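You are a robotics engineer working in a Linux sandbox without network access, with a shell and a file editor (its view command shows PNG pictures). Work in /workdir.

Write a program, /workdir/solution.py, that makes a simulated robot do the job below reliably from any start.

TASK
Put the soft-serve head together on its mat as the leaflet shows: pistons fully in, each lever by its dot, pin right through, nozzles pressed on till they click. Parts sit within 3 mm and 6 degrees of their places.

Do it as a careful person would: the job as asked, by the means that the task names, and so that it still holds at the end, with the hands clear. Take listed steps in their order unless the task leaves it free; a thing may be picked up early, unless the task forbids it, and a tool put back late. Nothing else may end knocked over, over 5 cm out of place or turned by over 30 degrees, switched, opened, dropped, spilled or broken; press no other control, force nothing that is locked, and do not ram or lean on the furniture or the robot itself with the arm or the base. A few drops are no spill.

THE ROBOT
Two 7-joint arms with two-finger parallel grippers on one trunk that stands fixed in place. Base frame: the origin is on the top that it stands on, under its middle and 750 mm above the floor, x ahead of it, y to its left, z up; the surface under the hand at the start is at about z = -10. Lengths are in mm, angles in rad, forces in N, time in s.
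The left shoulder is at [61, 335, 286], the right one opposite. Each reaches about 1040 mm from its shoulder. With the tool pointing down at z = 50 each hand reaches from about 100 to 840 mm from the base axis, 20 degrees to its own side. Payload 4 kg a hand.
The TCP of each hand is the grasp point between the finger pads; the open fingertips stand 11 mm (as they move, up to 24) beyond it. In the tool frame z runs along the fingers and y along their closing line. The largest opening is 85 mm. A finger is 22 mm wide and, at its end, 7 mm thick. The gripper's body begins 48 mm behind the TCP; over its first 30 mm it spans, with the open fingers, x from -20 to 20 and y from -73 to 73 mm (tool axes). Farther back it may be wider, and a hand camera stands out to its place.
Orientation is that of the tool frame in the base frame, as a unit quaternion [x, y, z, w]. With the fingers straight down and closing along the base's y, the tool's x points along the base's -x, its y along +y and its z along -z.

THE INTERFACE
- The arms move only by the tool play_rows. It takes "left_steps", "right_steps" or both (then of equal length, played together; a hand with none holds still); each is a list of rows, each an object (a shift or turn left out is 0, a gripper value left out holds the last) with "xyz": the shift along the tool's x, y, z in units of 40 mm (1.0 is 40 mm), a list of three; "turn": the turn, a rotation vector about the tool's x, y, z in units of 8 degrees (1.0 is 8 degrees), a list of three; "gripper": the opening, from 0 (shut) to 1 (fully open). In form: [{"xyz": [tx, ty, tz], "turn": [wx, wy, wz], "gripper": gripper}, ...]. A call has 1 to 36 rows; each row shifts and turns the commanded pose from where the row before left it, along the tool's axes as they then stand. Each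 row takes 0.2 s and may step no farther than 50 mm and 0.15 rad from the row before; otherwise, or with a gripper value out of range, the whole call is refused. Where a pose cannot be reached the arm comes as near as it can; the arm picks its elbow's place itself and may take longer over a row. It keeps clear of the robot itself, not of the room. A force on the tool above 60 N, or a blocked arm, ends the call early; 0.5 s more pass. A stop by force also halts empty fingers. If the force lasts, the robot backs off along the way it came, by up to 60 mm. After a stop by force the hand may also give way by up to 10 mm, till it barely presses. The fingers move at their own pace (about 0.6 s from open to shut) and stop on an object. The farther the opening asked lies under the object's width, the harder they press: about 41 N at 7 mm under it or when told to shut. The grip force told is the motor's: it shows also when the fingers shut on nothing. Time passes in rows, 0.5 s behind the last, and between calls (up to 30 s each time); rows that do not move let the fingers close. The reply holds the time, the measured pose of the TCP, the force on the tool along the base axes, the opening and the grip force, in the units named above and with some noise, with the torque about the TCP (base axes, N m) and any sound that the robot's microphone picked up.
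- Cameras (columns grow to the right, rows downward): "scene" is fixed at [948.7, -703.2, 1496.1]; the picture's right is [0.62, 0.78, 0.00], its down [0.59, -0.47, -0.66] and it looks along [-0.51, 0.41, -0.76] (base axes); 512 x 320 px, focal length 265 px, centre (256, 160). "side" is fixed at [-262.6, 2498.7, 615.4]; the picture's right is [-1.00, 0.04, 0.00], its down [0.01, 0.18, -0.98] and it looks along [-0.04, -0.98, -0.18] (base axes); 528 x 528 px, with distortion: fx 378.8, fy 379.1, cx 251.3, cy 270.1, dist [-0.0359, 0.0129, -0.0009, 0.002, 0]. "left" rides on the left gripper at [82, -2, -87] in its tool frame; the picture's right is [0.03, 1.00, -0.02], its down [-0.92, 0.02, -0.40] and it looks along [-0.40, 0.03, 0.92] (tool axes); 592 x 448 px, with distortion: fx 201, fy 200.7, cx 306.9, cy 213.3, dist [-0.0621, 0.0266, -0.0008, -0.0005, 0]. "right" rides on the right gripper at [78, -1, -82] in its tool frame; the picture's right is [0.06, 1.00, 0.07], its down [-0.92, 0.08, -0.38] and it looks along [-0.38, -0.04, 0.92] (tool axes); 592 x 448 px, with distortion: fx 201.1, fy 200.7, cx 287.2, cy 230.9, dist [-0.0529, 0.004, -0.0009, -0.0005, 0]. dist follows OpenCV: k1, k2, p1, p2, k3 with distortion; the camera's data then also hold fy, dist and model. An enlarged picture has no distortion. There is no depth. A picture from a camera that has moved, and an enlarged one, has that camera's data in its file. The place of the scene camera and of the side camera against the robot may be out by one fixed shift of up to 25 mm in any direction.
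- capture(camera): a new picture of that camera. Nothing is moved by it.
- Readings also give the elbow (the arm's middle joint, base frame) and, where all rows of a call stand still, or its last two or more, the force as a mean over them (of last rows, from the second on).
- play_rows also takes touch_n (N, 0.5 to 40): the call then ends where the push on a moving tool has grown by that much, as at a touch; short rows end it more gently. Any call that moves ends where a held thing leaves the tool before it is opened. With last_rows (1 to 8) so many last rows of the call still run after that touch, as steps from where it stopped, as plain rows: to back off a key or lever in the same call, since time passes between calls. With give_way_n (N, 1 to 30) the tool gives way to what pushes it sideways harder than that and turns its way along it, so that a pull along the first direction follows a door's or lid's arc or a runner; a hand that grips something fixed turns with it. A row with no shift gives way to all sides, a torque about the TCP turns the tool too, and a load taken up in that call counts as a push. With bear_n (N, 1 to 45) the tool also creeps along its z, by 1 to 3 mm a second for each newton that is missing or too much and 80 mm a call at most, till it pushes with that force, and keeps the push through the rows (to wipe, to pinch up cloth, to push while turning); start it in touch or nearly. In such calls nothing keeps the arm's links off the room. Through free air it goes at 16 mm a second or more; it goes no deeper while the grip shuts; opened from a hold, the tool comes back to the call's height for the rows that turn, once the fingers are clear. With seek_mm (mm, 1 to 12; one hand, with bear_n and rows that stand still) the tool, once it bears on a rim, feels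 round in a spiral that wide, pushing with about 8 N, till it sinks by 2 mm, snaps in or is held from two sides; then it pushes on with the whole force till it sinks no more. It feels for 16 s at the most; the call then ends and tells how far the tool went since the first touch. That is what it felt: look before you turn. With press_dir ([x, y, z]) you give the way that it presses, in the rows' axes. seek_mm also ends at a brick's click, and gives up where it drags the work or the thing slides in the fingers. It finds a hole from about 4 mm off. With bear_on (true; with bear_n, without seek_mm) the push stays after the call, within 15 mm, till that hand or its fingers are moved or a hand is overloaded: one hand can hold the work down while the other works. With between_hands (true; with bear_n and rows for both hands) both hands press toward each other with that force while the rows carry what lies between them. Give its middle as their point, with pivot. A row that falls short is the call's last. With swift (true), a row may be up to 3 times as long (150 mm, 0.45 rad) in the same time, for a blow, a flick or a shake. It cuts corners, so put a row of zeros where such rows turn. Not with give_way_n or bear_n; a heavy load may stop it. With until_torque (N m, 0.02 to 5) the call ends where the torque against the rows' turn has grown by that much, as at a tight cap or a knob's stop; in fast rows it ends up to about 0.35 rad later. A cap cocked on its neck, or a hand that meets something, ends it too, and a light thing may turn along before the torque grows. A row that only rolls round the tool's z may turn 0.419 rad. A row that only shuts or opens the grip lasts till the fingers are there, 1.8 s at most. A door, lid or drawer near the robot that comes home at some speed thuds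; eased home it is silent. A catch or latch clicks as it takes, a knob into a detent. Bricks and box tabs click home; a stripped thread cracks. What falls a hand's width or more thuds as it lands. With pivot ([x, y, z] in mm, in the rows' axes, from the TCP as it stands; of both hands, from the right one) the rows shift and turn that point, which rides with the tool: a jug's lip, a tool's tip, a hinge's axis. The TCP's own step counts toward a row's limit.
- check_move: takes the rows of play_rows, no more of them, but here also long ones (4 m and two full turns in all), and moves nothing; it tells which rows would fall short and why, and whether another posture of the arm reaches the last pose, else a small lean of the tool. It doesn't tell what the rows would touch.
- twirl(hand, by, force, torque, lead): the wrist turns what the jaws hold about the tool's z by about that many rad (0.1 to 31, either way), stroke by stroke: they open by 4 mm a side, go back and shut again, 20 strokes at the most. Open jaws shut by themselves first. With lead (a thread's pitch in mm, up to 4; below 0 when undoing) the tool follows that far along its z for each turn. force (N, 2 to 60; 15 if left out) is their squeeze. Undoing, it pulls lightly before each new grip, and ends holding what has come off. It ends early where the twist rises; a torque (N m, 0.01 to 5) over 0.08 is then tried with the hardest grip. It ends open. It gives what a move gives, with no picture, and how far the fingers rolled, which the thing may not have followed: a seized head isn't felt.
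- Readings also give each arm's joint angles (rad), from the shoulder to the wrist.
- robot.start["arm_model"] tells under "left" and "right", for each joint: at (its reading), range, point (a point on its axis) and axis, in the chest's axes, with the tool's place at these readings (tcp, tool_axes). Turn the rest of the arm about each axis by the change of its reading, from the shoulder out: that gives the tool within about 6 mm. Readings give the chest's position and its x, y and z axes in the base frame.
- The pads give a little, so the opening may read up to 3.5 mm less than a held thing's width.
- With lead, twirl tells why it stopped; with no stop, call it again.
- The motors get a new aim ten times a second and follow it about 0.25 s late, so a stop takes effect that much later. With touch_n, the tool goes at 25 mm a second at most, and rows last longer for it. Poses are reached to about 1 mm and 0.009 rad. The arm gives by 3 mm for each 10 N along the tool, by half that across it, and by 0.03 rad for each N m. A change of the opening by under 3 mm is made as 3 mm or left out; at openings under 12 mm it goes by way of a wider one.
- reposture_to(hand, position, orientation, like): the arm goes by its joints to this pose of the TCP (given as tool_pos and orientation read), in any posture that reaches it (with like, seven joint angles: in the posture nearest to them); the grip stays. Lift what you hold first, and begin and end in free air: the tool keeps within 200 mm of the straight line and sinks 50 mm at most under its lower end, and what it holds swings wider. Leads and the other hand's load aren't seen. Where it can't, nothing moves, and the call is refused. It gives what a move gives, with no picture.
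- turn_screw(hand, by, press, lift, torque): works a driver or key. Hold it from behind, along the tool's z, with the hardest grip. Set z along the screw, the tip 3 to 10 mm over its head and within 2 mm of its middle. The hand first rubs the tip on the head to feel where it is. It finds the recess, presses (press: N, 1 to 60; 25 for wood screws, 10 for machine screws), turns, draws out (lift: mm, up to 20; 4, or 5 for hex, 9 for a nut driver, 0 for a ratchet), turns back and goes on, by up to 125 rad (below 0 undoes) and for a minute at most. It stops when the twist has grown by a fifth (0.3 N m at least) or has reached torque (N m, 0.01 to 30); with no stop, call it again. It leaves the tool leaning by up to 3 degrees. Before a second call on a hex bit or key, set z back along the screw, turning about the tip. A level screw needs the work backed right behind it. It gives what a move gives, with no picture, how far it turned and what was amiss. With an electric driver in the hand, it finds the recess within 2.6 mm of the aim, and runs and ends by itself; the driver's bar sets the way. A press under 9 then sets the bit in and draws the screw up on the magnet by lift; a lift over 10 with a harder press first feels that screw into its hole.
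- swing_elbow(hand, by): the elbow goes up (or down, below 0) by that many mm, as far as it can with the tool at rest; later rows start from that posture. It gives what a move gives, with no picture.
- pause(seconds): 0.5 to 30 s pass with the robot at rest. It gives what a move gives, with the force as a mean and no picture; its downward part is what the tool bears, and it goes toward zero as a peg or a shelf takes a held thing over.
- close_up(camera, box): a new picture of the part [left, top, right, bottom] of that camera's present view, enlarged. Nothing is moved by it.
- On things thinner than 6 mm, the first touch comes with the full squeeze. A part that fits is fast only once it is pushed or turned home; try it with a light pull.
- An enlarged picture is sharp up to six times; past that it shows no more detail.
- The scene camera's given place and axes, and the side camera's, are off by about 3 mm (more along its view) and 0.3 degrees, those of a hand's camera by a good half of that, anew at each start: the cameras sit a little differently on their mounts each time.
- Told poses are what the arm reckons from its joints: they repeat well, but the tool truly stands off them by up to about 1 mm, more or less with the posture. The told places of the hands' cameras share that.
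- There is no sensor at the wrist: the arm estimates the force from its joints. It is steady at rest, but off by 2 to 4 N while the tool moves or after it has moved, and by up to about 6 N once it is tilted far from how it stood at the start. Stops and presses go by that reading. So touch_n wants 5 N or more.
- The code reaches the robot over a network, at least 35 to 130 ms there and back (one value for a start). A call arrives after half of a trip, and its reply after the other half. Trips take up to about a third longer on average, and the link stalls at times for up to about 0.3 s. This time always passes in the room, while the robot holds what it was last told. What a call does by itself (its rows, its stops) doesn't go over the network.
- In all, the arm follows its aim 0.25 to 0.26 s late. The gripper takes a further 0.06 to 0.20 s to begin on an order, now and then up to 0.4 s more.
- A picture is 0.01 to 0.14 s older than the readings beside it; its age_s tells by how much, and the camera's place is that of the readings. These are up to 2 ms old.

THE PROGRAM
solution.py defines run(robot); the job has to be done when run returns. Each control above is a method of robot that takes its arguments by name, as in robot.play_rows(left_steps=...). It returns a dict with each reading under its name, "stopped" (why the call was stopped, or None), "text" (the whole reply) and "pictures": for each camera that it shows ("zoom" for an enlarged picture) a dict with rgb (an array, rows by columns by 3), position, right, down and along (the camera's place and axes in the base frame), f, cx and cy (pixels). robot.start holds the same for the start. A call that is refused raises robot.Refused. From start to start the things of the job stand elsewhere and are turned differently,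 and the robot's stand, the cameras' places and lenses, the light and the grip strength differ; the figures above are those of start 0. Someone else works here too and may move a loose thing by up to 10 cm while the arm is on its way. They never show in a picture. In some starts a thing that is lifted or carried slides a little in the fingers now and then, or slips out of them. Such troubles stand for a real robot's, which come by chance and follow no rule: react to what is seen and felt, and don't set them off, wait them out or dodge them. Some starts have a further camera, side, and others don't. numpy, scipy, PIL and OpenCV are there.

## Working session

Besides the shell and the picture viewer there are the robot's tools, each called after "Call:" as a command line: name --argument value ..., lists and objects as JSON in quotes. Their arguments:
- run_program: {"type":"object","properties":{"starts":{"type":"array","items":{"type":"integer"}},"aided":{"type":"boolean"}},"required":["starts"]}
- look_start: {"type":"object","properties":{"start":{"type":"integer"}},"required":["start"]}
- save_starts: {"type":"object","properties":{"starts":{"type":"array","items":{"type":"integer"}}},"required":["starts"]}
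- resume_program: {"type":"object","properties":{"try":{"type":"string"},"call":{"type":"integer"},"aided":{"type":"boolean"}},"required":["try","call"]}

Start 0 reads:
time_s: 0.0
left_tool_pos: [459.7, 438.1, 257.2]
left_orientation: [-0.004, 1.0, -0.002, 0.0]
left_wrist_force: [0.0, 0.0, 0.0]
left_ft_torque: [0.0, 0.0, 0.0]
left_finger_gap: 85.2
left_gripper_force: 0.0
left_joint angles: [0.236, 0.337, 0.686, 1.684, -0.229, 1.203, -2.642]
left_elbow: [201.2, 303.0, 682.1]
right_tool_pos: [501.2, -506.7, 306.5]
right_orientation: [0.001, 1.0, 0.0, 0.0]
right_wrist_force: [0.0, 0.0, 0.0]
right_ft_torque: [0.0, 0.0, 0.0]
right_finger_gap: 85.2
right_gripper_force: 0.1
right_joint angles: [0.14, 0.483, 0.857, 1.368, -0.361, 1.45, -2.44]
right_elbow: [259.0, -310.0, 655.8]
chest position: [-0.0, 0.0, 285.8]
chest axes: [[1.0, -0.0001, 0.0], [0.0001, 1.0, 0.0], [0.0, 0.0, 1.0]]
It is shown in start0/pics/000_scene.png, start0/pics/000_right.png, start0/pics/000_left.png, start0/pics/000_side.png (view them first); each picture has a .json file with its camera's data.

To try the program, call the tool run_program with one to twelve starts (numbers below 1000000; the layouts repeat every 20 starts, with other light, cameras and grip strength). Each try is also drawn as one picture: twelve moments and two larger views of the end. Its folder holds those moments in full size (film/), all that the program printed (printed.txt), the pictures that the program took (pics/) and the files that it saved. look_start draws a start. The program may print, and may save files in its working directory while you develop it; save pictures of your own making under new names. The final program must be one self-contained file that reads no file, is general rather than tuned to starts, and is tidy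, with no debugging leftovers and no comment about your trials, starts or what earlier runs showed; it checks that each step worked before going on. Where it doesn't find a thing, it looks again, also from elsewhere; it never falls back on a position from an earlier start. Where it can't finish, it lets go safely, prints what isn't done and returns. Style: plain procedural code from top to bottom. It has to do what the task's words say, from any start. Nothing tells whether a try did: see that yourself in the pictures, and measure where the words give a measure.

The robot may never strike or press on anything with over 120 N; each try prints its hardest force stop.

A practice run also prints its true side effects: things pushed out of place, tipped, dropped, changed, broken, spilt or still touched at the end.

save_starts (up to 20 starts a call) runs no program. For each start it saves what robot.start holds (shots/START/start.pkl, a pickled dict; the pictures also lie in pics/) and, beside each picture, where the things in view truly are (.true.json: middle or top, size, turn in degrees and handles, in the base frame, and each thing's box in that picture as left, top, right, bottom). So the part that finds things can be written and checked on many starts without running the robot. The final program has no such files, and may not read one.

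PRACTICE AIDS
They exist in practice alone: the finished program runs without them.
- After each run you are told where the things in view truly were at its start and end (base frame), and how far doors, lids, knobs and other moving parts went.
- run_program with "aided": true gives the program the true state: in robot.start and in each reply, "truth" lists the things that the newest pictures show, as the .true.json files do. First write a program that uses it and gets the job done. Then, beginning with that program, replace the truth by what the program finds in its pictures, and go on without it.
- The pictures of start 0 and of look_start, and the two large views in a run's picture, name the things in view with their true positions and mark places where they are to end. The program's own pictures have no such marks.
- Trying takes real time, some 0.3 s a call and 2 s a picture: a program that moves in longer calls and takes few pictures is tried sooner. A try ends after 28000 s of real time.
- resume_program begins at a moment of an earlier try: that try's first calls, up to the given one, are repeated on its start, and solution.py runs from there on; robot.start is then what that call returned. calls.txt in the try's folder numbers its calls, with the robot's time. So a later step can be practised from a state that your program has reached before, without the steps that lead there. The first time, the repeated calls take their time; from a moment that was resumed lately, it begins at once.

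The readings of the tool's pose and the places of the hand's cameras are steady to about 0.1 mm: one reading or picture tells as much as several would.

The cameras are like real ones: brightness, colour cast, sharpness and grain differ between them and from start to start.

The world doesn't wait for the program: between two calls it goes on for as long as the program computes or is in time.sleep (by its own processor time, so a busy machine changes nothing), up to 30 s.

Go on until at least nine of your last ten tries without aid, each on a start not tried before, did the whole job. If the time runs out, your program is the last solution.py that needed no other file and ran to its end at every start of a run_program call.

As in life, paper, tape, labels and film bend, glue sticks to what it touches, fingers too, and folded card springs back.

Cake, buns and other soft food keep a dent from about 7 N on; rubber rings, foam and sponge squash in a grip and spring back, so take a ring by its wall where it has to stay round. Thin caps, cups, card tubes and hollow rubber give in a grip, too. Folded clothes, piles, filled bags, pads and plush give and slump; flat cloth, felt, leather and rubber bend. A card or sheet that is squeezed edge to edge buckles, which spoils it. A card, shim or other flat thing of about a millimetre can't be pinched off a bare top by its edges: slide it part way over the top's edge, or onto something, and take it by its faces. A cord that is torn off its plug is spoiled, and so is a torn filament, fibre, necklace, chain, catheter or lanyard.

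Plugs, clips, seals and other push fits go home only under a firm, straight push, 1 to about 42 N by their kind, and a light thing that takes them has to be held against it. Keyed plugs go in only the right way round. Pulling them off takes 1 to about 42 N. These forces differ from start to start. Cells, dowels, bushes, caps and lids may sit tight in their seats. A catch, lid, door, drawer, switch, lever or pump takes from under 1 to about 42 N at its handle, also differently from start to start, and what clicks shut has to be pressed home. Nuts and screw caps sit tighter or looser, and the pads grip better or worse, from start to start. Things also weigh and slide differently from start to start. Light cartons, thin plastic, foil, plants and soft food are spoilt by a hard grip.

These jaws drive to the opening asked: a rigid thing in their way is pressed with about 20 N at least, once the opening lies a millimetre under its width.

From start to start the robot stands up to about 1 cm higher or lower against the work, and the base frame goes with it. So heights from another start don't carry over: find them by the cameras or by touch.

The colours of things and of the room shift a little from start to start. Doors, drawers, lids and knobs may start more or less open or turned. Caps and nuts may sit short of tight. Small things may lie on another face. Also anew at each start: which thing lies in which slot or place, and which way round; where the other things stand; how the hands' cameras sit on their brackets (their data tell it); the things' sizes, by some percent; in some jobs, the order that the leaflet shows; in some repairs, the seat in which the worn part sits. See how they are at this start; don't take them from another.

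```bash
cd /workdir; ls -laR . | head -50; cat start0/pics/*.json; nproc; free -g; python3 -V
```

```text
.:
total 16
drwxr-xr-x  4 agent agent 4096 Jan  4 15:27 .
drwxr-xr-x 22 root  root  4096 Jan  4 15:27 ..
drwxr-xr-x  2 agent agent 4096 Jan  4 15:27 pics
drwxr-xr-x  3 agent agent 4096 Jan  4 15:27 start0

./pics:
total 8
drwxr-xr-x 2 agent agent 4096 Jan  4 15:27 .
drwxr-xr-x 4 agent agent 4096 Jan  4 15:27 ..

./start0:
total 12
drwxr-xr-x 3 agent agent 4096 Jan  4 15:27 .
drwxr-xr-x 4 agent agent 4096 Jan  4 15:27 ..
drwxr-xr-x 2 agent agent 4096 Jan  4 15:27 pics

./start0/pics:
total 1468
drwxr-xr-x 2 agent agent   4096 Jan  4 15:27 .
drwxr-xr-x 3 agent agent   4096 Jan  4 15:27 ..
-rw-r--r-- 1 agent agent    274 Jan  1  1970 000_left.json
-rw-r--r-- 1 agent agent 359999 Jan  1  1970 000_left.png
-rw-r--r-- 1 agent agent    275 Jan  1  1970 000_right.json
-rw-r--r-- 1 agent agent 399411 Jan  1  1970 000_right.png
-rw-r--r-- 1 agent agent    194 Jan  1  1970 000_scene.json
-rw-r--r-- 1 agent agent 307589 Jan  1  1970 000_scene.png
-rw-r--r-- 1 agent agent    273 Jan  1  1970 000_side.json
-rw-r--r-- 1 agent agent 403267 Jan  1  1970 000_side.png
{"position": [378.6, 435.9, 343.8], "right": [-0.0381, 0.9992, 0.0129], "down": [0.9163, 0.0298, 0.3994], "along": [0.3988, 0.027, -0.9167], "f": 201.0, "cx": 306.9, "cy": 213.3, "fy": 200.7, "dist": [-0.0621, 0.0266, -0.0008, -0.0005, 0], "model": "radial", "age_s": 0.032}{"position": [423.8, -508.0, 389.0], "right": [-0.0538, 0.996, -0.0709], "down": [0.9213, 0.077, 0.3812], "along": [0.3851, -0.0449, -0.9218], "f": 201.1, "cx": 287.2, "cy": 230.9, "fy": 200.7, "dist": [-0.0529, 0.004, -0.0009, -0.0005, 0], "model": "radial", "age_s": 0.029}{"position": [948.7, -703.2, 1496.1], "right": [0.6238, 0.7816, 0.0], "down": [0.5906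, -0.4714, -0.655], "along": [-0.512, 0.4086, -0.7556], "f": 265.3, "cx": 256.0, "cy": 160.0, "age_s": 0.093}{"position": [-262.6, 2498.7, 615.4], "right": [-0.9992, 0.0393, 0.0], "down": [0.007, 0.1788, -0.9839], "along": [-0.0387, -0.9831, -0.179], "f": 378.8, "cx": 251.3, "cy": 270.1, "fy": 379.1, "dist": [-0.0359, 0.0129, -0.0009, 0.002, 0], "model": "radial", "age_s": 0.103}2
               total        used        free      shared  buff/cache   available
Mem:               3           0           3           0           0           3
Swap:              0           0           0
Python 3.13.15
```

View /workdir/start0/pics/000_scene.png

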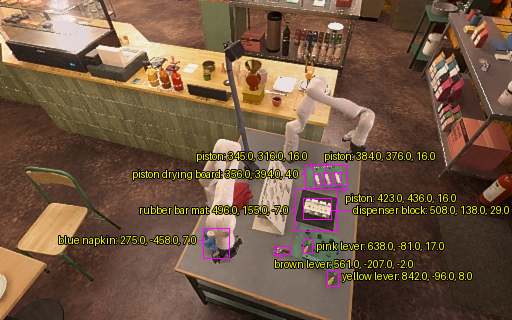

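View /workdir/start0/pics/000_right.png

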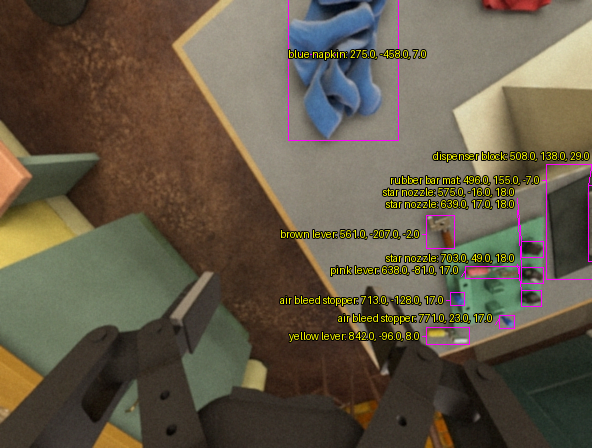

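View /workdir/start0/pics/000_left.png

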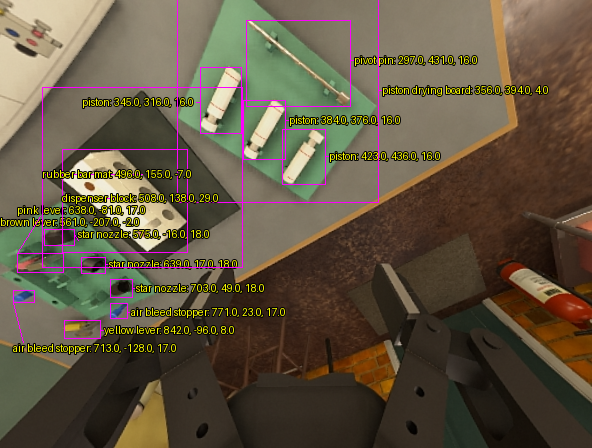

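View /workdir/start0/pics/000_side.png

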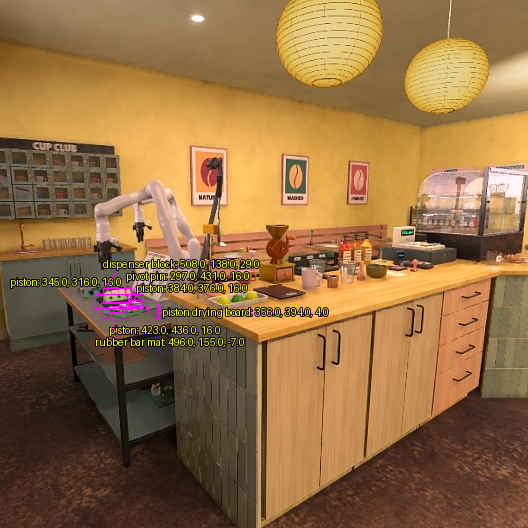

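Call:
save_starts --starts '[0,1,2,3,4,5,6,7,8,9,10,11,12,13,14,15,16,17,18,19]'

```text
shots/0: start.pkl, pics/000_scene.true.json, pics/000_right.true.json, pics/000_left.true.json, pics/000_side.true.json
shots/1: start.pkl, pics/000_scene.true.json, pics/000_right.true.json, pics/000_left.true.json, pics/000_side.true.json
shots/2: start.pkl, pics/000_scene.true.json, pics/000_right.true.json, pics/000_left.true.json, pics/000_side.true.json
shots/3: start.pkl, pics/000_scene.true.json, pics/000_right.true.json, pics/000_left.true.json, pics/000_side.true.json
shots/4: start.pkl, pics/000_scene.true.json, pics/000_right.true.json, pics/000_left.true.json, pics/000_side.true.json
shots/5: start.pkl, pics/000_scene.true.json, pics/000_right.true.json, pics/000_left.true.json, pics/000_side.true.json
shots/6: start.pkl, pics/000_scene.true.json, pics/000_right.true.json, pics/000_left.true.json, pics/000_side.true.json
shots/7: start.pkl, pics/000_scene.true.json, pics/000_right.true.json, pics/000_left.true.json, pics/000_side.true.json
shots/8: start.pkl, pics/000_scene.true.json, pics/000_right.true.json, pics/000_left.true.json, pics/000_side.true.json
shots/9: start.pkl, pics/000_scene.true.json, pics/000_right.true.json, pics/000_left.true.json, pics/000_side.true.json
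shots/10: start.pkl, pics/000_scene.true.json, pics/000_right.true.json, pics/000_left.true.json, pics/000_side.true.json
shots/11: start.pkl, pics/000_scene.true.json, pics/000_right.true.json, pics/000_left.true.json, pics/000_side.true.json
shots/12: start.pkl, pics/000_scene.true.json, pics/000_right.true.json, pics/000_left.true.json, pics/000_side.true.json
shots/13: start.pkl, pics/000_scene.true.json, pics/000_right.true.json, pics/000_left.true.json, pics/000_side.true.json
shots/14: start.pkl, pics/000_scene.true.json, pics/000_right.true.json, pics/000_left.true.json, pics/000_side.true.json
shots/15: start.pkl, pics/000_scene.true.json, pics/000_right.true.json, pics/000_left.true.json, pics/000_side.true.json
shots/16: start.pkl, pics/000_scene.true.json, pics/000_right.true.json, pics/000_left.true.json, pics/000_side.true.json
start 17: the simulator could not run this start; take another
shots/18: start.pkl, pics/000_scene.true.json, pics/000_right.true.json, pics/000_left.true.json, pics/000_side.true.json
shots/19: start.pkl, pics/000_scene.true.json, pics/000_right.true.json, pics/000_left.true.json, pics/000_side.true.json
```

```bash
cd /workdir; ls shots/0 shots/0/pics; cat shots/0/pics/000_left.true.json; echo; cat shots/0/pics/000_scene.true.json; python3 -c "
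import pickle
d=pickle.load(open('shots/0/start.pkl','rb'))
for k,v in d.items():
    if k!='pictures': print(k,v)
print({k:[kk for kk in v] for k,v in d['pictures'].items()})
"; pip list 2>/dev/null
```

```text
shots/0:
pics
start.pkl

shots/0/pics:
000_left.json
000_left.png
000_left.true.json
000_right.json
000_right.png
000_right.true.json
000_scene.json
000_scene.png
000_scene.true.json
000_side.json
000_side.png
000_side.true.json
{"time_s": 0.0, "things": [{"name": "piston", "centre": [423.0, 436.0, 16.0], "size": [21.0, 21.0, 90.0], "yaw": 57.0, "tilt": 90, "foot_top_z": [4.0, 28.0], "box": [282, 129, 325, 184]}, {"name": "piston", "centre": [384.0, 376.0, 16.0], "size": [21.0, 21.0, 90.0], "yaw": -123.0, "tilt": 90, "foot_top_z": [4.0, 28.0], "box": [243, 100, 285, 159]}, {"name": "piston", "centre": [345.0, 316.0, 16.0], "size": [21.0, 21.0, 90.0], "yaw": -123.0, "tilt": 90, "foot_top_z": [4.0, 28.0], "box": [200, 67, 241, 133]}, {"name": "pivot pin", "centre": [297.0, 431.0, 16.0], "size": [15.0, 15.0, 163.0], "yaw": -33.0, "tilt": 90, "foot_top_z": [7.0, 25.0], "box": [246, 20, 350, 106]}, {"name": "brown lever", "centre": [561.0, -207.0, -2.0], "size": [16.0, 36.0, 88.0], "yaw": -57.0, "tilt": 90, "foot_top_z": [-12.0, 8.0], "box": [-140, 205, -22, 245]}, {"name": "yellow lever", "centre": [842.0, -96.0, 8.0], "size": [16.0, 36.0, 88.0], "yaw": 9.0, "tilt": 94, "foot_top_z": [-13.0, 29.0], "box": [64, 320, 100, 338]}, {"name": "pink lever", "centre": [638.0, -81.0, 17.0], "size": [16.0, 36.0, 88.0], "yaw": 17.0, "tilt": 94, "foot_top_z": [-4.0, 39.0], "box": [17, 253, 63, 272]}, {"name": "air bleed stopper", "centre": [771.0, 23.0, 17.0], "size": [15.0, 15.0, 34.0], "yaw": -102.0, "tilt": 0, "foot_top_z": [0.0, 33.0], "box": [110, 303, 127, 318]}, {"name":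 "air bleed stopper", "centre": [713.0, -128.0, 17.0], "size": [15.0, 15.0, 34.0], "yaw": -39.0, "tilt": 0, "foot_top_z": [0.0, 33.0], "box": [13, 290, 34, 302]}, {"name": "star nozzle", "centre": [703.0, 49.0, 18.0], "size": [29.0, 29.0, 22.0], "yaw": 27.0, "tilt": 90, "foot_top_z": [1.0, 35.0], "box": [110, 279, 132, 297]}, {"name": "star nozzle", "centre": [639.0, 17.0, 18.0], "size": [29.0, 29.0, 22.0], "yaw": -25.0, "tilt": 90, "foot_top_z": [0.0, 35.0], "box": [81, 257, 105, 273]}, {"name": "star nozzle", "centre": [575.0, -16.0, 18.0], "size": [29.0, 29.0, 22.0], "yaw": -90.0, "tilt": 90, "foot_top_z": [0.0, 35.0], "box": [44, 229, 74, 245]}, {"name": "piston drying board", "centre": [356.0, 394.0, 4.0], "size": [192.0, 249.0, 28.0], "yaw": 147.0, "tilt": 0, "foot_top_z": [-10.0, 18.0], "box": [177, -21, 378, 202]}, {"name": "blue napkin", "centre": [275.0, -458.0, 7.0], "corners": [[252.0, -534.0, -7.0], [400.0, -467.0, 4.0], [357.0, -387.0, -9.0], [155.0, -434.0, -9.0]], "top_z": 49.0, "own_corners": [[397.0, -472.0, -9.0], [357.0, -387.0, -9.0], [183.0, -504.0, -9.0], [329.0, -508.0, 15.0]], "lies_open": 0.25}, {"name": "dispenser block", "centre": [508.0, 138.0, 29.0], "size": [159.0, 65.0, 81.0], "yaw": 34.0, "tilt": 90, "foot_top_z": [-4.0, 62.0], "box": [62, 149, 187, 252]}, {"name": "rubber bar mat", "centre": [496.0, 155.0, -7.0], "size": [246.0, 233.0, 6.0], "yaw": 124.0, "tilt": 0, "foot_top_z": [-10.0, -4.0], "box": [42, 87, 242, 267]}]}
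{"time_s": 0.0, "things": [{"name": "piston", "centre": [423.0, 436.0, 16.0], "size": [21.0, 21.0, 90.0], "yaw": 57.0, "tilt": 90, "foot_top_z": [4.0, 28.0], "box": [334, 172, 341, 184]}, {"name": "piston", "centre": [384.0, 376.0, 16.0], "size": [21.0, 21.0, 90.0], "yaw": -123.0, "tilt": 90, "foot_top_z": [4.0, 28.0], "box": [324, 173, 331, 185]}, {"name": "piston", "centre": [345.0, 316.0, 16.0], "size": [21.0, 21.0, 90.0], "yaw": -123.0, "tilt": 90, "foot_top_z": [4.0, 28.0], "box": [314, 174, 320, 186]}, {"name": "pivot pin", "centre": [297.0, 431.0, 16.0], "size": [15.0, 15.0, 163.0], "yaw": -33.0, "tilt": 90, "foot_top_z": [7.0, 25.0]}, {"name": "brown lever", "centre": [561.0, -207.0, -2.0], "size": [16.0, 36.0, 88.0], "yaw": -57.0, "tilt": 90, "foot_top_z": [-12.0, 8.0], "box": [274, 246, 290, 254]}, {"name": "yellow lever", "centre": [842.0, -96.0, 8.0], "size": [16.0, 36.0, 88.0], "yaw": 9.0, "tilt": 94, "foot_top_z": [-13.0, 29.0], "box": [327, 270, 338, 286]}, {"name": "pink lever", "centre": [638.0, -81.0, 17.0], "size": [16.0, 36.0, 88.0], "yaw": 17.0, "tilt": 94, "foot_top_z": [-4.0, 39.0], "box": [303, 239, 312, 253]}, {"name": "air bleed stopper", "centre": [771.0, 23.0, 17.0], "size": [15.0, 15.0, 34.0], "yaw": -102.0, "tilt": 0, "foot_top_z": [0.0, 33.0]}, {"name": "air bleed stopper", "centre": [713.0, -128.0, 17.0], "size": [15.0, 15.0, 34.0], "yaw": -39.0, "tilt": 0, "foot_top_z": [0.0, 33.0]}, {"name": "star nozzle", "centre": [703.0, 49.0, 18.0], "size": [29.0, 29.0, 22.0], "yaw": 27.0, "tilt": 90, "foot_top_z": [1.0, 35.0]}, {"name": "star nozzle", "centre": [639.0, 17.0, 18.0], "size": [29.0, 29.0, 22.0], "yaw": -25.0, "tilt": 90, "foot_top_z": [0.0, 35.0]}, {"name": "star nozzle", "centre": [575.0, -16.0, 18.0], "size": [29.0, 29.0, 22.0], "yaw":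 -90.0, "tilt": 90, "foot_top_z": [0.0, 35.0]}, {"name": "piston drying board", "centre": [356.0, 394.0, 4.0], "size": [192.0, 249.0, 28.0], "yaw": 147.0, "tilt": 0, "foot_top_z": [-10.0, 18.0], "box": [305, 165, 347, 189]}, {"name": "blue napkin", "centre": [275.0, -458.0, 7.0], "corners": [[252.0, -534.0, -7.0], [400.0, -467.0, 4.0], [357.0, -387.0, -9.0], [155.0, -434.0, -9.0]], "top_z": 49.0, "own_corners": [[397.0, -472.0, -9.0], [357.0, -387.0, -9.0], [183.0, -504.0, -9.0], [329.0, -508.0, 15.0]], "lies_open": 0.25, "box": [203, 228, 229, 258]}, {"name": "dispenser block", "centre": [508.0, 138.0, 29.0], "size": [159.0, 65.0, 81.0], "yaw": 34.0, "tilt": 90, "foot_top_z": [-4.0, 62.0], "box": [303, 198, 331, 219]}, {"name": "rubber bar mat", "centre": [496.0, 155.0, -7.0], "size": [246.0, 233.0, 6.0], "yaw": 124.0, "tilt": 0, "foot_top_z": [-10.0, -4.0], "box": [295, 189, 337, 231]}]}stopped None
text time_s: 0.0
left_tool_pos: [459.7, 438.1, 257.2]
left_orientation: [-0.004, 1.0, -0.002, 0.0]
left_wrist_force: [0.0, 0.0, 0.0]
left_ft_torque: [0.0, 0.0, 0.0]
left_finger_gap: 85.2
left_gripper_force: 0.0
left_joint angles: [0.236, 0.337, 0.686, 1.684, -0.229, 1.203, -2.642]
left_elbow: [201.2, 303.0, 682.1]
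right_tool_pos: [501.2, -506.7, 306.5]
right_orientation: [0.001, 1.0, 0.0, 0.0]
right_wrist_force: [0.0, 0.0, 0.0]
right_ft_torque: [0.0, 0.0, 0.0]
right_finger_gap: 85.2
right_gripper_force: 0.1
right_joint angles: [0.14, 0.483, 0.857, 1.368, -0.361, 1.45, -2.44]
right_elbow: [259.0, -310.0, 655.8]
chest position: [-0.0, 0.0, 285.8]
chest axes: [[1.0, -0.0001, 0.0], [0.0001, 1.0, 0.0], [0.0, 0.0, 1.0]]
time_s 0.0
left_tool_pos [459.7, 438.1, 257.2]
left_orientation [-0.004, 1.0, -0.002, 0.0]
left_wrist_force [0.0, 0.0, 0.0]
left_ft_torque [0.0, 0.0, 0.0]
left_finger_gap 85.2
left_gripper_force 0.0
left_joint angles [0.236, 0.337, 0.686, 1.684, -0.229, 1.203, -2.642]
left_elbow [201.2, 303.0, 682.1]
right_tool_pos [501.2, -506.7, 306.5]
right_orientation [0.001, 1.0, 0.0, 0.0]
right_wrist_force [0.0, 0.0, 0.0]
right_ft_torque [0.0, 0.0, 0.0]
right_finger_gap 85.2
right_gripper_force 0.1
right_joint angles [0.14, 0.483, 0.857, 1.368, -0.361, 1.45, -2.44]
right_elbow [259.0, -310.0, 655.8]
chest position [-0.0, 0.0, 285.8]
chest axes [[1.0, -0.0001, 0.0], [0.0001, 1.0, 0.0], [0.0, 0.0, 1.0]]
arm_model {'left': {'at': [0.23579, 0.33702, 0.68626, 1.68442, -0.22881, 1.20306, -2.64208], 'range': [[-3.05433, 3.05433], [-2.19911, 2.19911], [-3.05433, 3.05433], [0.03491, 2.53073], [-3.05433, 3.05433], [-2.04204, 2.04204], [-3.05433, 3.05433]], 'point': [[60.0, 330.0, -128.3], [61.3, 335.2, 0.0], [130.4, 325.2, 198.6], [200.6, 303.2, 395.8], [373.2, 391.6, 319.2], [459.7, 439.3, 280.9], [459.7, 438.7, 113.5]], 'axis': [[0.0, 0.0, -1.0], [0.2336, 0.9723, 0.0], [0.3216, -0.0773, 0.9437], [-0.4007, 0.8919, 0.2096], [0.8159, 0.4515, -0.3612], [-0.4848, 0.8746, -0.002], [-0.0006, -0.0027, -1.0]], 'slides': [False, False, False, False, False, False, False], 'tcp': [459.6, 438.3, -28.6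], 'tool_axes': [[-1.0, -0.0066, 0.0006], [-0.0066, 1.0, -0.0027], [-0.0006, -0.0027, -1.0]]}, 'right': {'at': [0.13875, 0.48381, 0.85661, 1.36799, -0.36163, 1.44967, -2.4398], 'range': [[-3.05433, 3.05433], [-2.19911, 2.19911], [-3.05433, 3.05433], [0.03491, 2.53073], [-3.05433, 3.05433], [-2.04204, 2.04204], [-3.05433, 3.05433]], 'point': [[60.0, -330.0, -128.3], [60.7, -335.3, 0.0], [158.5, -328.1, 186.3], [259.1, -309.8, 370.3], [420.7, -438.8, 343.0], [501.0, -506.7, 330.3], [501.2, -506.6, 162.8]], 'axis': [[0.0, 0.0, 1.0], [-0.1383, 0.9904, 0.0], [-0.4607, -0.0643, -0.8852], [0.5719, 0.7412, -0.3515], [-0.7576, 0.6416, 0.1201], [0.6462, 0.7632, -0.0002], [-0.0004, 0.0006, 1.0]], 'slides': [False, False, False, False, False, False, False], 'tcp': [501.3, -506.7, 20.8], 'tool_axes': [[-1.0, 0.0008, -0.0004], [0.0008, 1.0, -0.0006], [0.0004, -0.0006, -1.0]]}}
{'scene': ['position', 'right', 'down', 'along', 'f', 'cx', 'cy', 'age_s', 'rgb'], 'right': ['position', 'right', 'down', 'along', 'f', 'cx', 'cy', 'fy', 'dist', 'model', 'age_s', 'rgb'], 'left': ['position', 'right', 'down', 'along', 'f', 'cx', 'cy', 'fy', 'dist', 'model', 'age_s', 'rgb'], 'side': ['position', 'right', 'down', 'along', 'f', 'cx', 'cy', 'fy', 'dist', 'model', 'age_s', 'rgb']}
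```

```bash
cd /workdir; mkdir -p v; python3 -c "
import pickle,cv2,numpy as np,os
ims=[]
for s in range(20):
    if s==17: continue
    d=pickle.load(open(f'shots/{s}/start.pkl','rb'))
    im=d['pictures']['scene']['rgb'][:,:,::-1].copy()
    im=cv2.resize(im,(512,320))
    cv2.putText(im,str(s),(5,20),0,0.7,(255,255,255),2)
    ims.append(im)
ims.append(ims[0]*0)
cv2.imwrite('v/a.png',np.vstack([np.hstack(ims[i*4:i*4+4]) for i in range(5)]))
"
```

```text
(no output)
```

View /workdir/v/a.png

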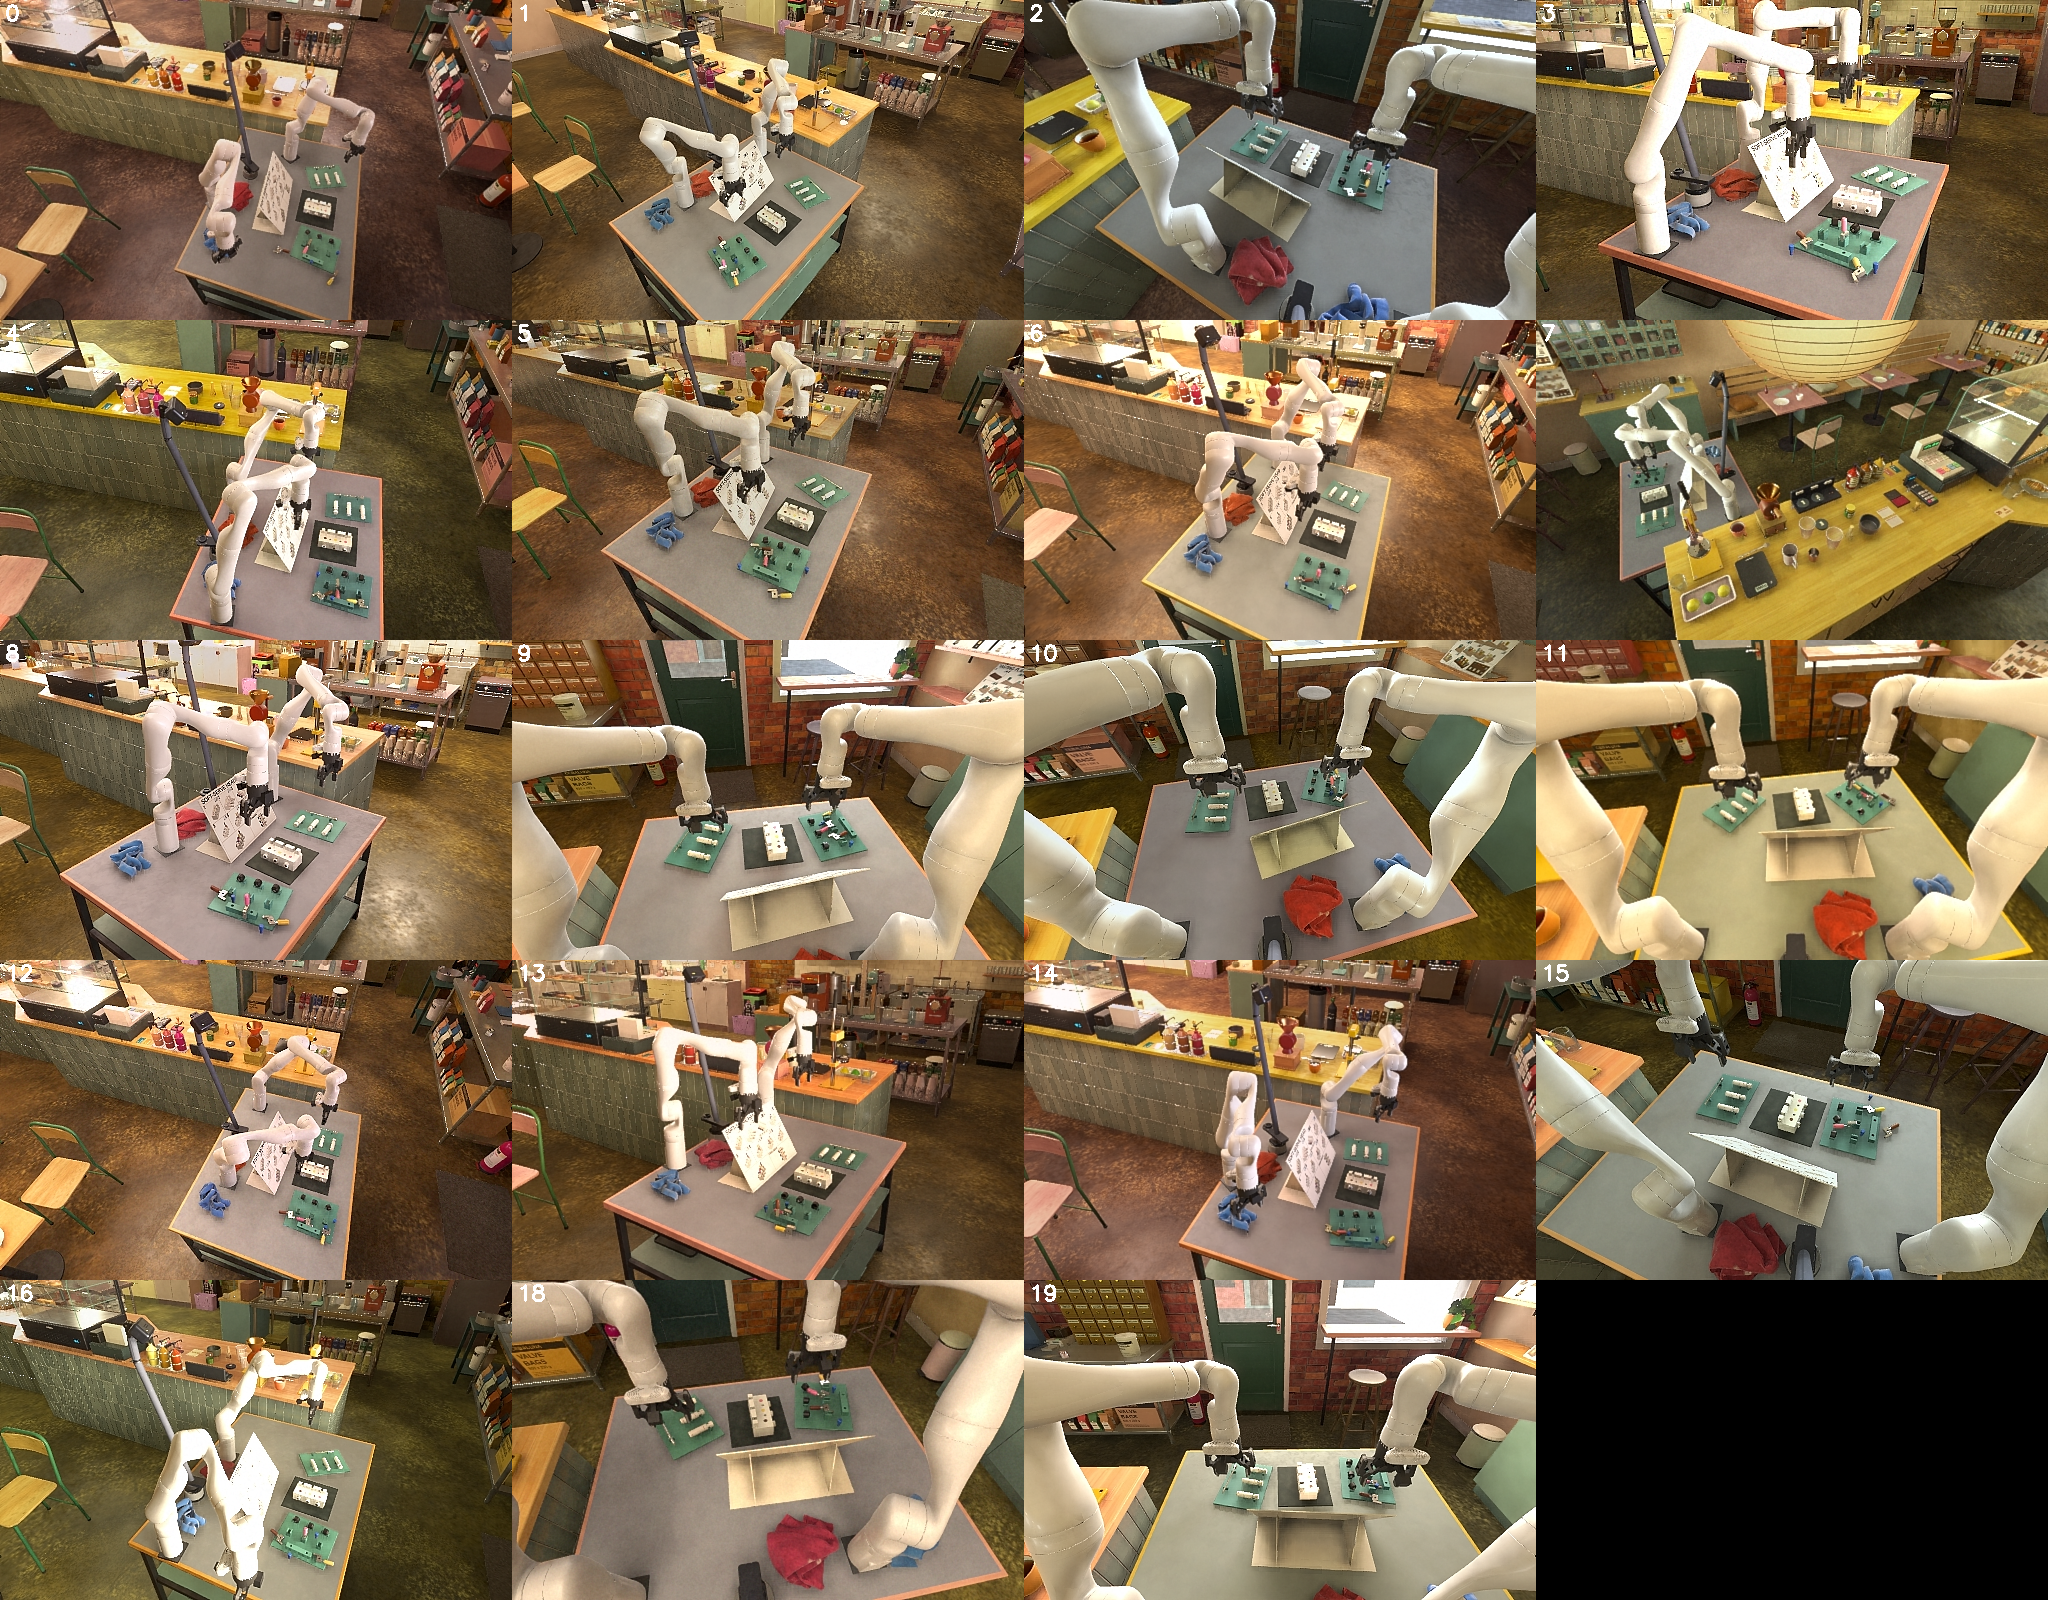

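```bash
cd /workdir; python3 -c "
import pickle,cv2,numpy as np,os
for nm,ss in (('b',range(1,7)),):
  ims=[]
  for s in ss:
    d=pickle.load(open(f'shots/{s}/start.pkl','rb'))
    for c in ('right','left'):
      im=d['pictures'][c]['rgb'][:,:,::-1].copy()
      print(s,c,im.shape,d['pictures'][c]['f'],d['pictures'][c]['cx'],d['pictures'][c]['cy'],d['pictures'][c].get('dist'),d['pictures'][c].get('model'), np.round(d['pictures'][c]['position']-np.array(d[c+'_tool_pos'])), d['pictures'][c]['along'])
      im=cv2.resize(im,(592,448))
      cv2.putText(im,str(s),(5,20),0,0.7,(255,255,255),2)
      ims.append(im)
  cv2.imwrite(f'v/{nm}.png',np.vstack([np.hstack(ims[i*4:i*4+4]) for i in range(3)]))
"
```

```text
1 right (448, 592, 3) 198.6 304.9 226.6 [-0.1236  0.0271  0.0007  0.0019  0.    ] radial [-75.   4.  86.] [ 0.4703 -0.0347 -0.8818]
1 left (448, 592, 3) 195.4 302.6 210.6 [-1.116e-01  2.580e-02  1.000e-04 -2.000e-04  0.000e+00] radial [-76.  -4.  83.] [ 0.405   0.0015 -0.9143]
2 right (448, 592, 3) 184.1 286.1 224.5 [-0.0915  0.0227 -0.0004 -0.0013  0.    ] radial [-75.   2.  82.] [ 0.483   0.007  -0.8755]
2 left (448, 592, 3) 210.0 295.2 218.7 [-0.1031  0.0386 -0.0009  0.0003  0.    ] radial [-74.  -2.  85.] [ 0.3592 -0.0169 -0.9331]
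3 right (448, 592, 3) 212.1 313.3 219.7 [-0.0999  0.0347  0.0001 -0.0003  0.    ] radial [-81.   4.  86.] [ 0.4472  0.0474 -0.8932]
3 left (448, 592, 3) 182.9 290.9 230.1 [-0.0524  0.0193  0.0013 -0.001   0.    ] radial [-84.   3.  86.] [ 0.4187  0.0531 -0.9066]
4 right (448, 592, 3) 208.7 300.5 226.6 [-0.0994  0.0371 -0.0003 -0.001   0.    ] radial [-80.  -0.  84.] [ 0.3791  0.002  -0.9254]
4 left (448, 592, 3) 207.7 279.6 222.9 [-1.007e-01  3.310e-02  1.400e-03 -1.000e-04  0.000e+00] radial [-79.   6.  85.] [ 0.357  -0.0294 -0.9336]
5 right (448, 592, 3) 194.2 296.0 233.2 [-0.0977  0.0285  0.0006  0.0006  0.    ] radial [-76.  -2.  80.] [ 0.4133 -0.0621 -0.9085]
5 left (448, 592, 3) 204.8 287.1 230.8 [-0.1153  0.0333  0.0016  0.0006  0.    ] radial [-73.   5.  81.] [ 0.4297 -0.0502 -0.9015]
6 right (448, 592, 3) 215.1 294.4 219.3 [-0.1187  0.0425  0.0019  0.0007  0.    ] radial [-80.  -4.  86.] [ 0.3525 -0.0087 -0.9358]
6 left (448, 592, 3) 191.1 303.1 224.2 [-0.0833  0.0258 -0.0011  0.0003  0.    ] radial [-83.  -3.  85.] [ 0.4083 -0.0682 -0.9103]
```

View /workdir/v/b.png

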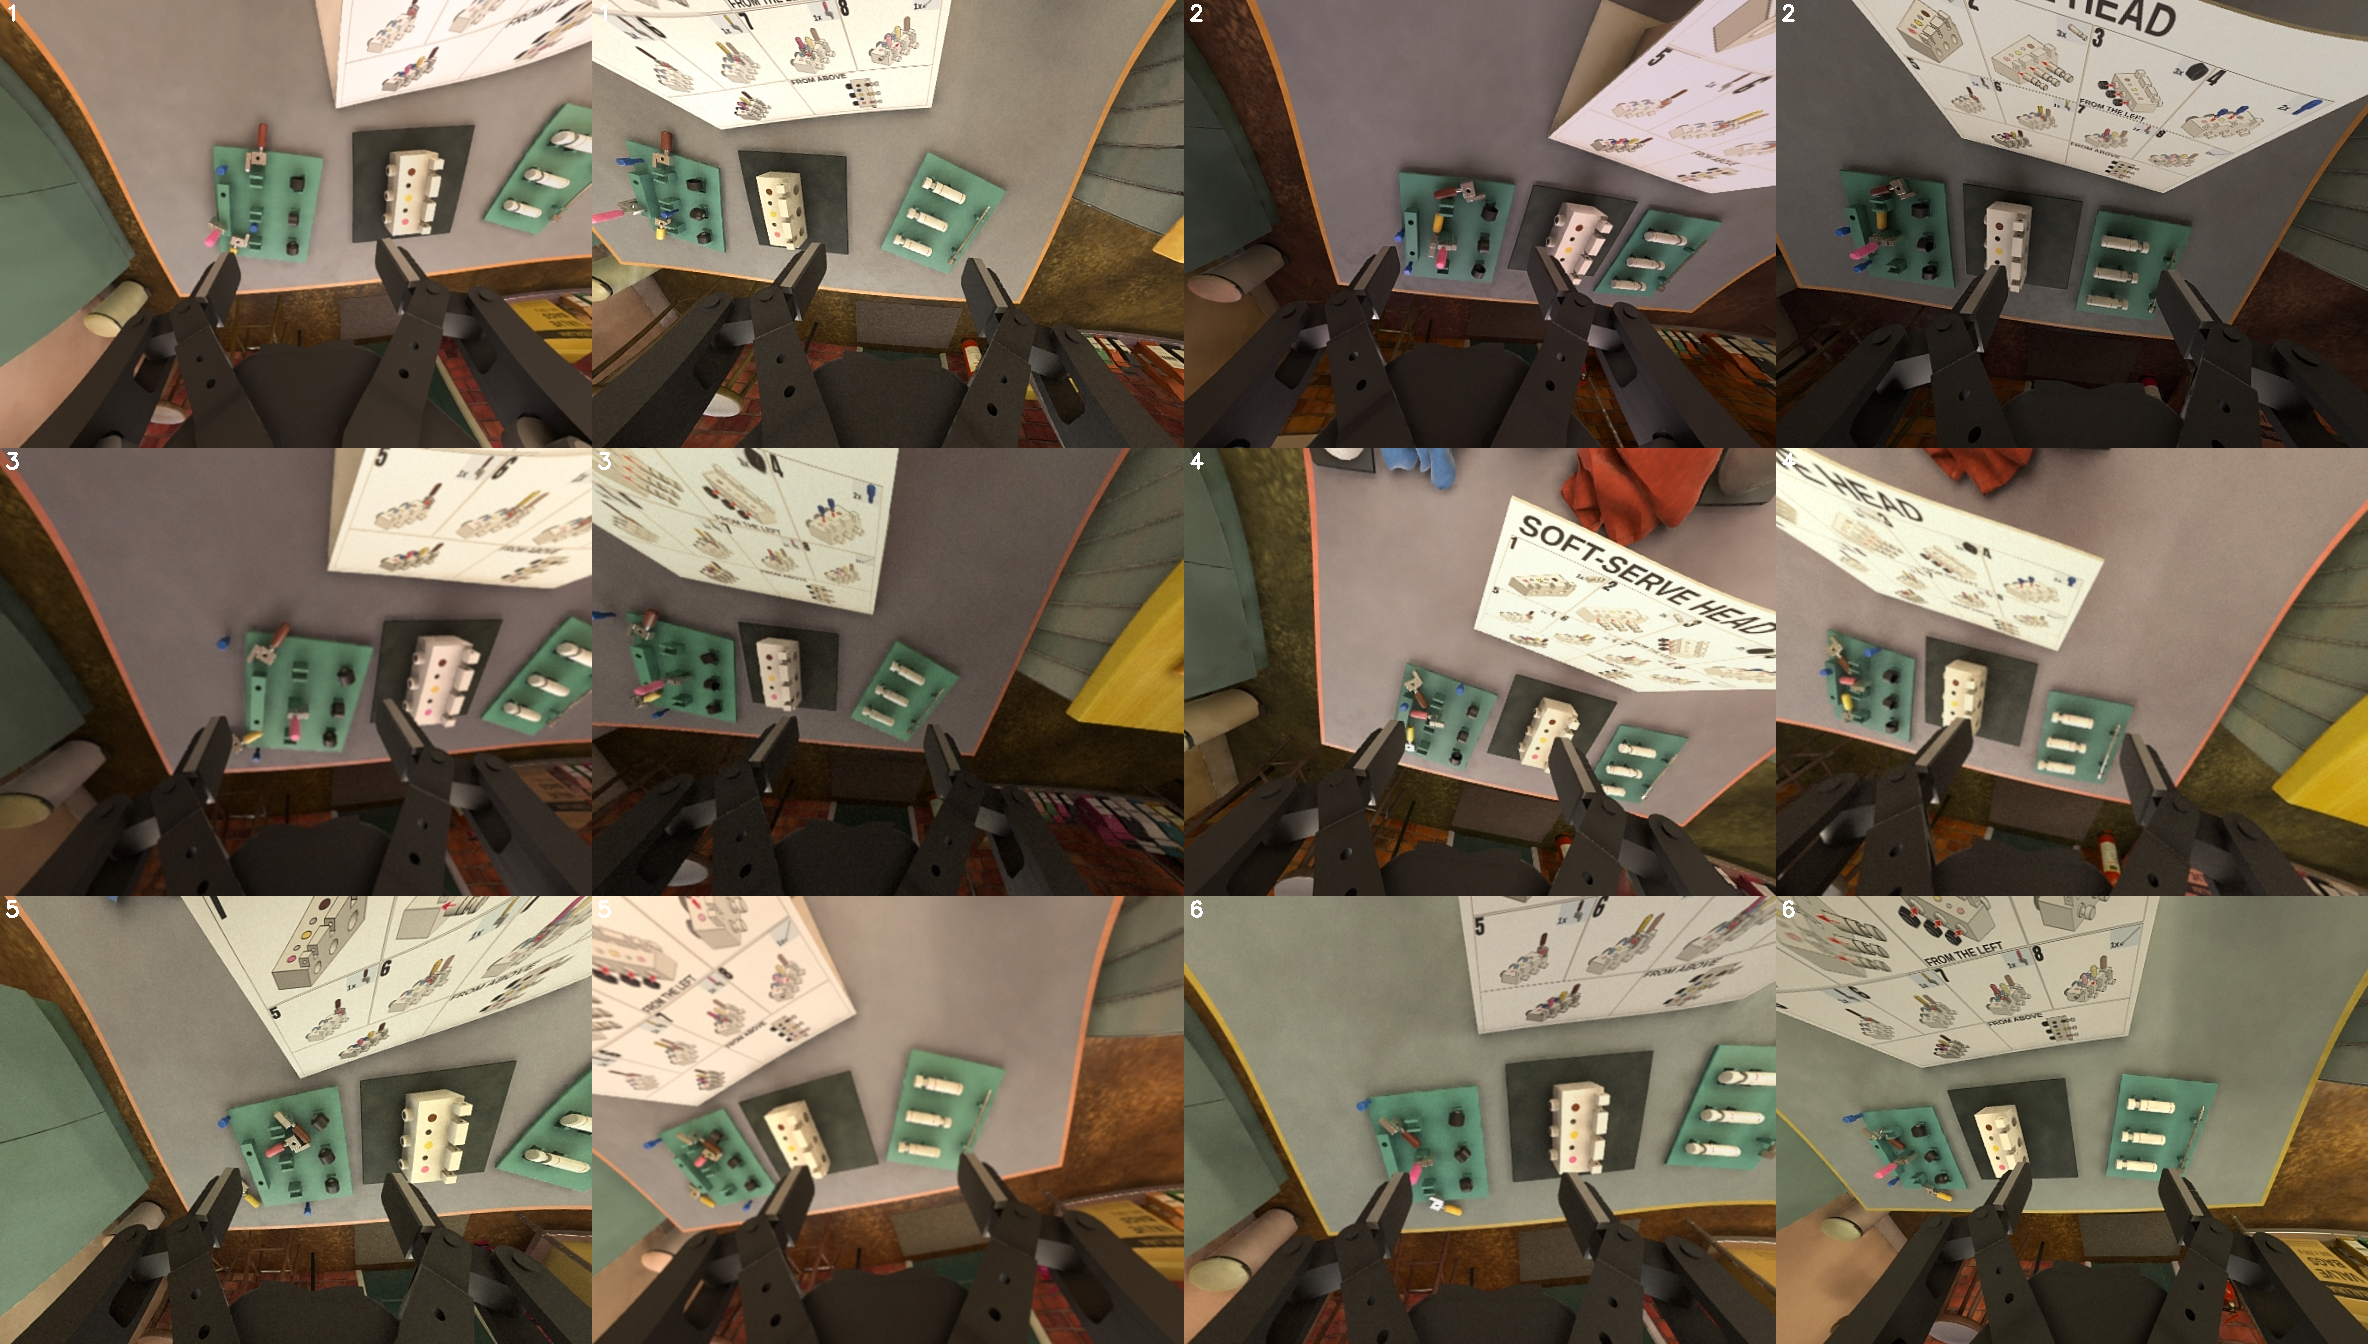

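```bash
cd /workdir; mkdir -p dev; cat > dev/base.py <<'E'
import numpy as np, cv2, pickle, time
from scipy.spatial.transform import Rotation as Rot

def unit(v):
    v=np.asarray(v,float); return v/np.linalg.norm(v)
def pose(r,h):
    return np.array(r[h+'_tool_pos'],float), Rot.from_quat(r[h+'_orientation']).as_matrix()
def rows_to(p,R,p1,R1,step=45,turn=0.14,n=None):
    rv=Rot.from_matrix(R.T@R1).as_rotvec()
    if n is None: n=int(max(1,np.ceil(np.linalg.norm(p1-p)/step),np.ceil(np.linalg.norm(rv)/turn)))
    rows=[]
    for i in range(n):
        Ri=R@Rot.from_rotvec(rv*i/n).as_matrix()
        rows.append({'xyz':(Ri.T@(p1-p)/n/40).tolist(),'turn':(rv/n/np.radians(8)).tolist()})
    return rows
class S: pass
def goto(robot,h,p1,R1,**kw):
    p,R=pose(S.r,h)
    rows=rows_to(p,R,np.array(p1,float),R1)
    while rows:
        S.r=robot.play_rows(**{h+'_steps':rows[:36]},**kw); rows=rows[36:]
    p,R=pose(S.r,h)
    print('goto',h,np.round(p1),'err',np.round(p-p1,1),np.round(Rot.from_matrix(R.T@R1).as_rotvec(),3),S.r['stopped'],S.r[h+'_joint angles'],list(S.r['pictures']))
    return S.r
def down(yaw=0,pitch=0):
    return Rot.from_euler('z',yaw,degrees=True).as_matrix()@Rot.from_euler('y',pitch,degrees=True).as_matrix()@np.diag([-1.,1,-1])
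def proj(pic,P):
    P=np.asarray(P,float)-pic['position']
    x=P@np.array(pic['right']);y=P@np.array(pic['down']);z=P@np.array(pic['along'])
    x=x/z;y=y/z
    if pic.get('dist') is not None:
        k1,k2,p1,p2,k3=pic['dist'];r2=x*x+y*y;k=1+k1*r2+k2*r2*r2+k3*r2**3
        x,y=x*k+2*p1*x*y+p2*(r2+2*x*x),y*k+p1*(r2+2*y*y)+2*p2*x*y
    return np.stack([pic['f']*x+pic['cx'],pic.get('fy',pic['f'])*y+pic['cy']],-1)
def things(r,name): return [t for t in r['truth'] if name in t['name']]
E
cat > dev/e1.py <<'E'
def run(robot):
    S.r=robot.start
    print(type(S.r['truth']), S.r['truth'])
    T=S.r['truth']
    r=goto(robot,'left',[450,350,300],down())
    r=goto(robot,'right',[540,-20,180],down(0,75))
    print(r['text']); print(r.keys())
    r=robot.capture(camera='right')
    print(r['text'])
    for box in ([100,80,500,380],[120,90,320,240],[280,90,480,240],[120,210,320,360],[280,210,480,360]):
        r=robot.close_up(camera='right',box=box)
    print(r['text']); print({k:(v if k!='rgb' else v.shape) for k,v in r['pictures']['zoom'].items()})
E
cat dev/base.py dev/e1.py > solution.py
```

```text
(no output)
```

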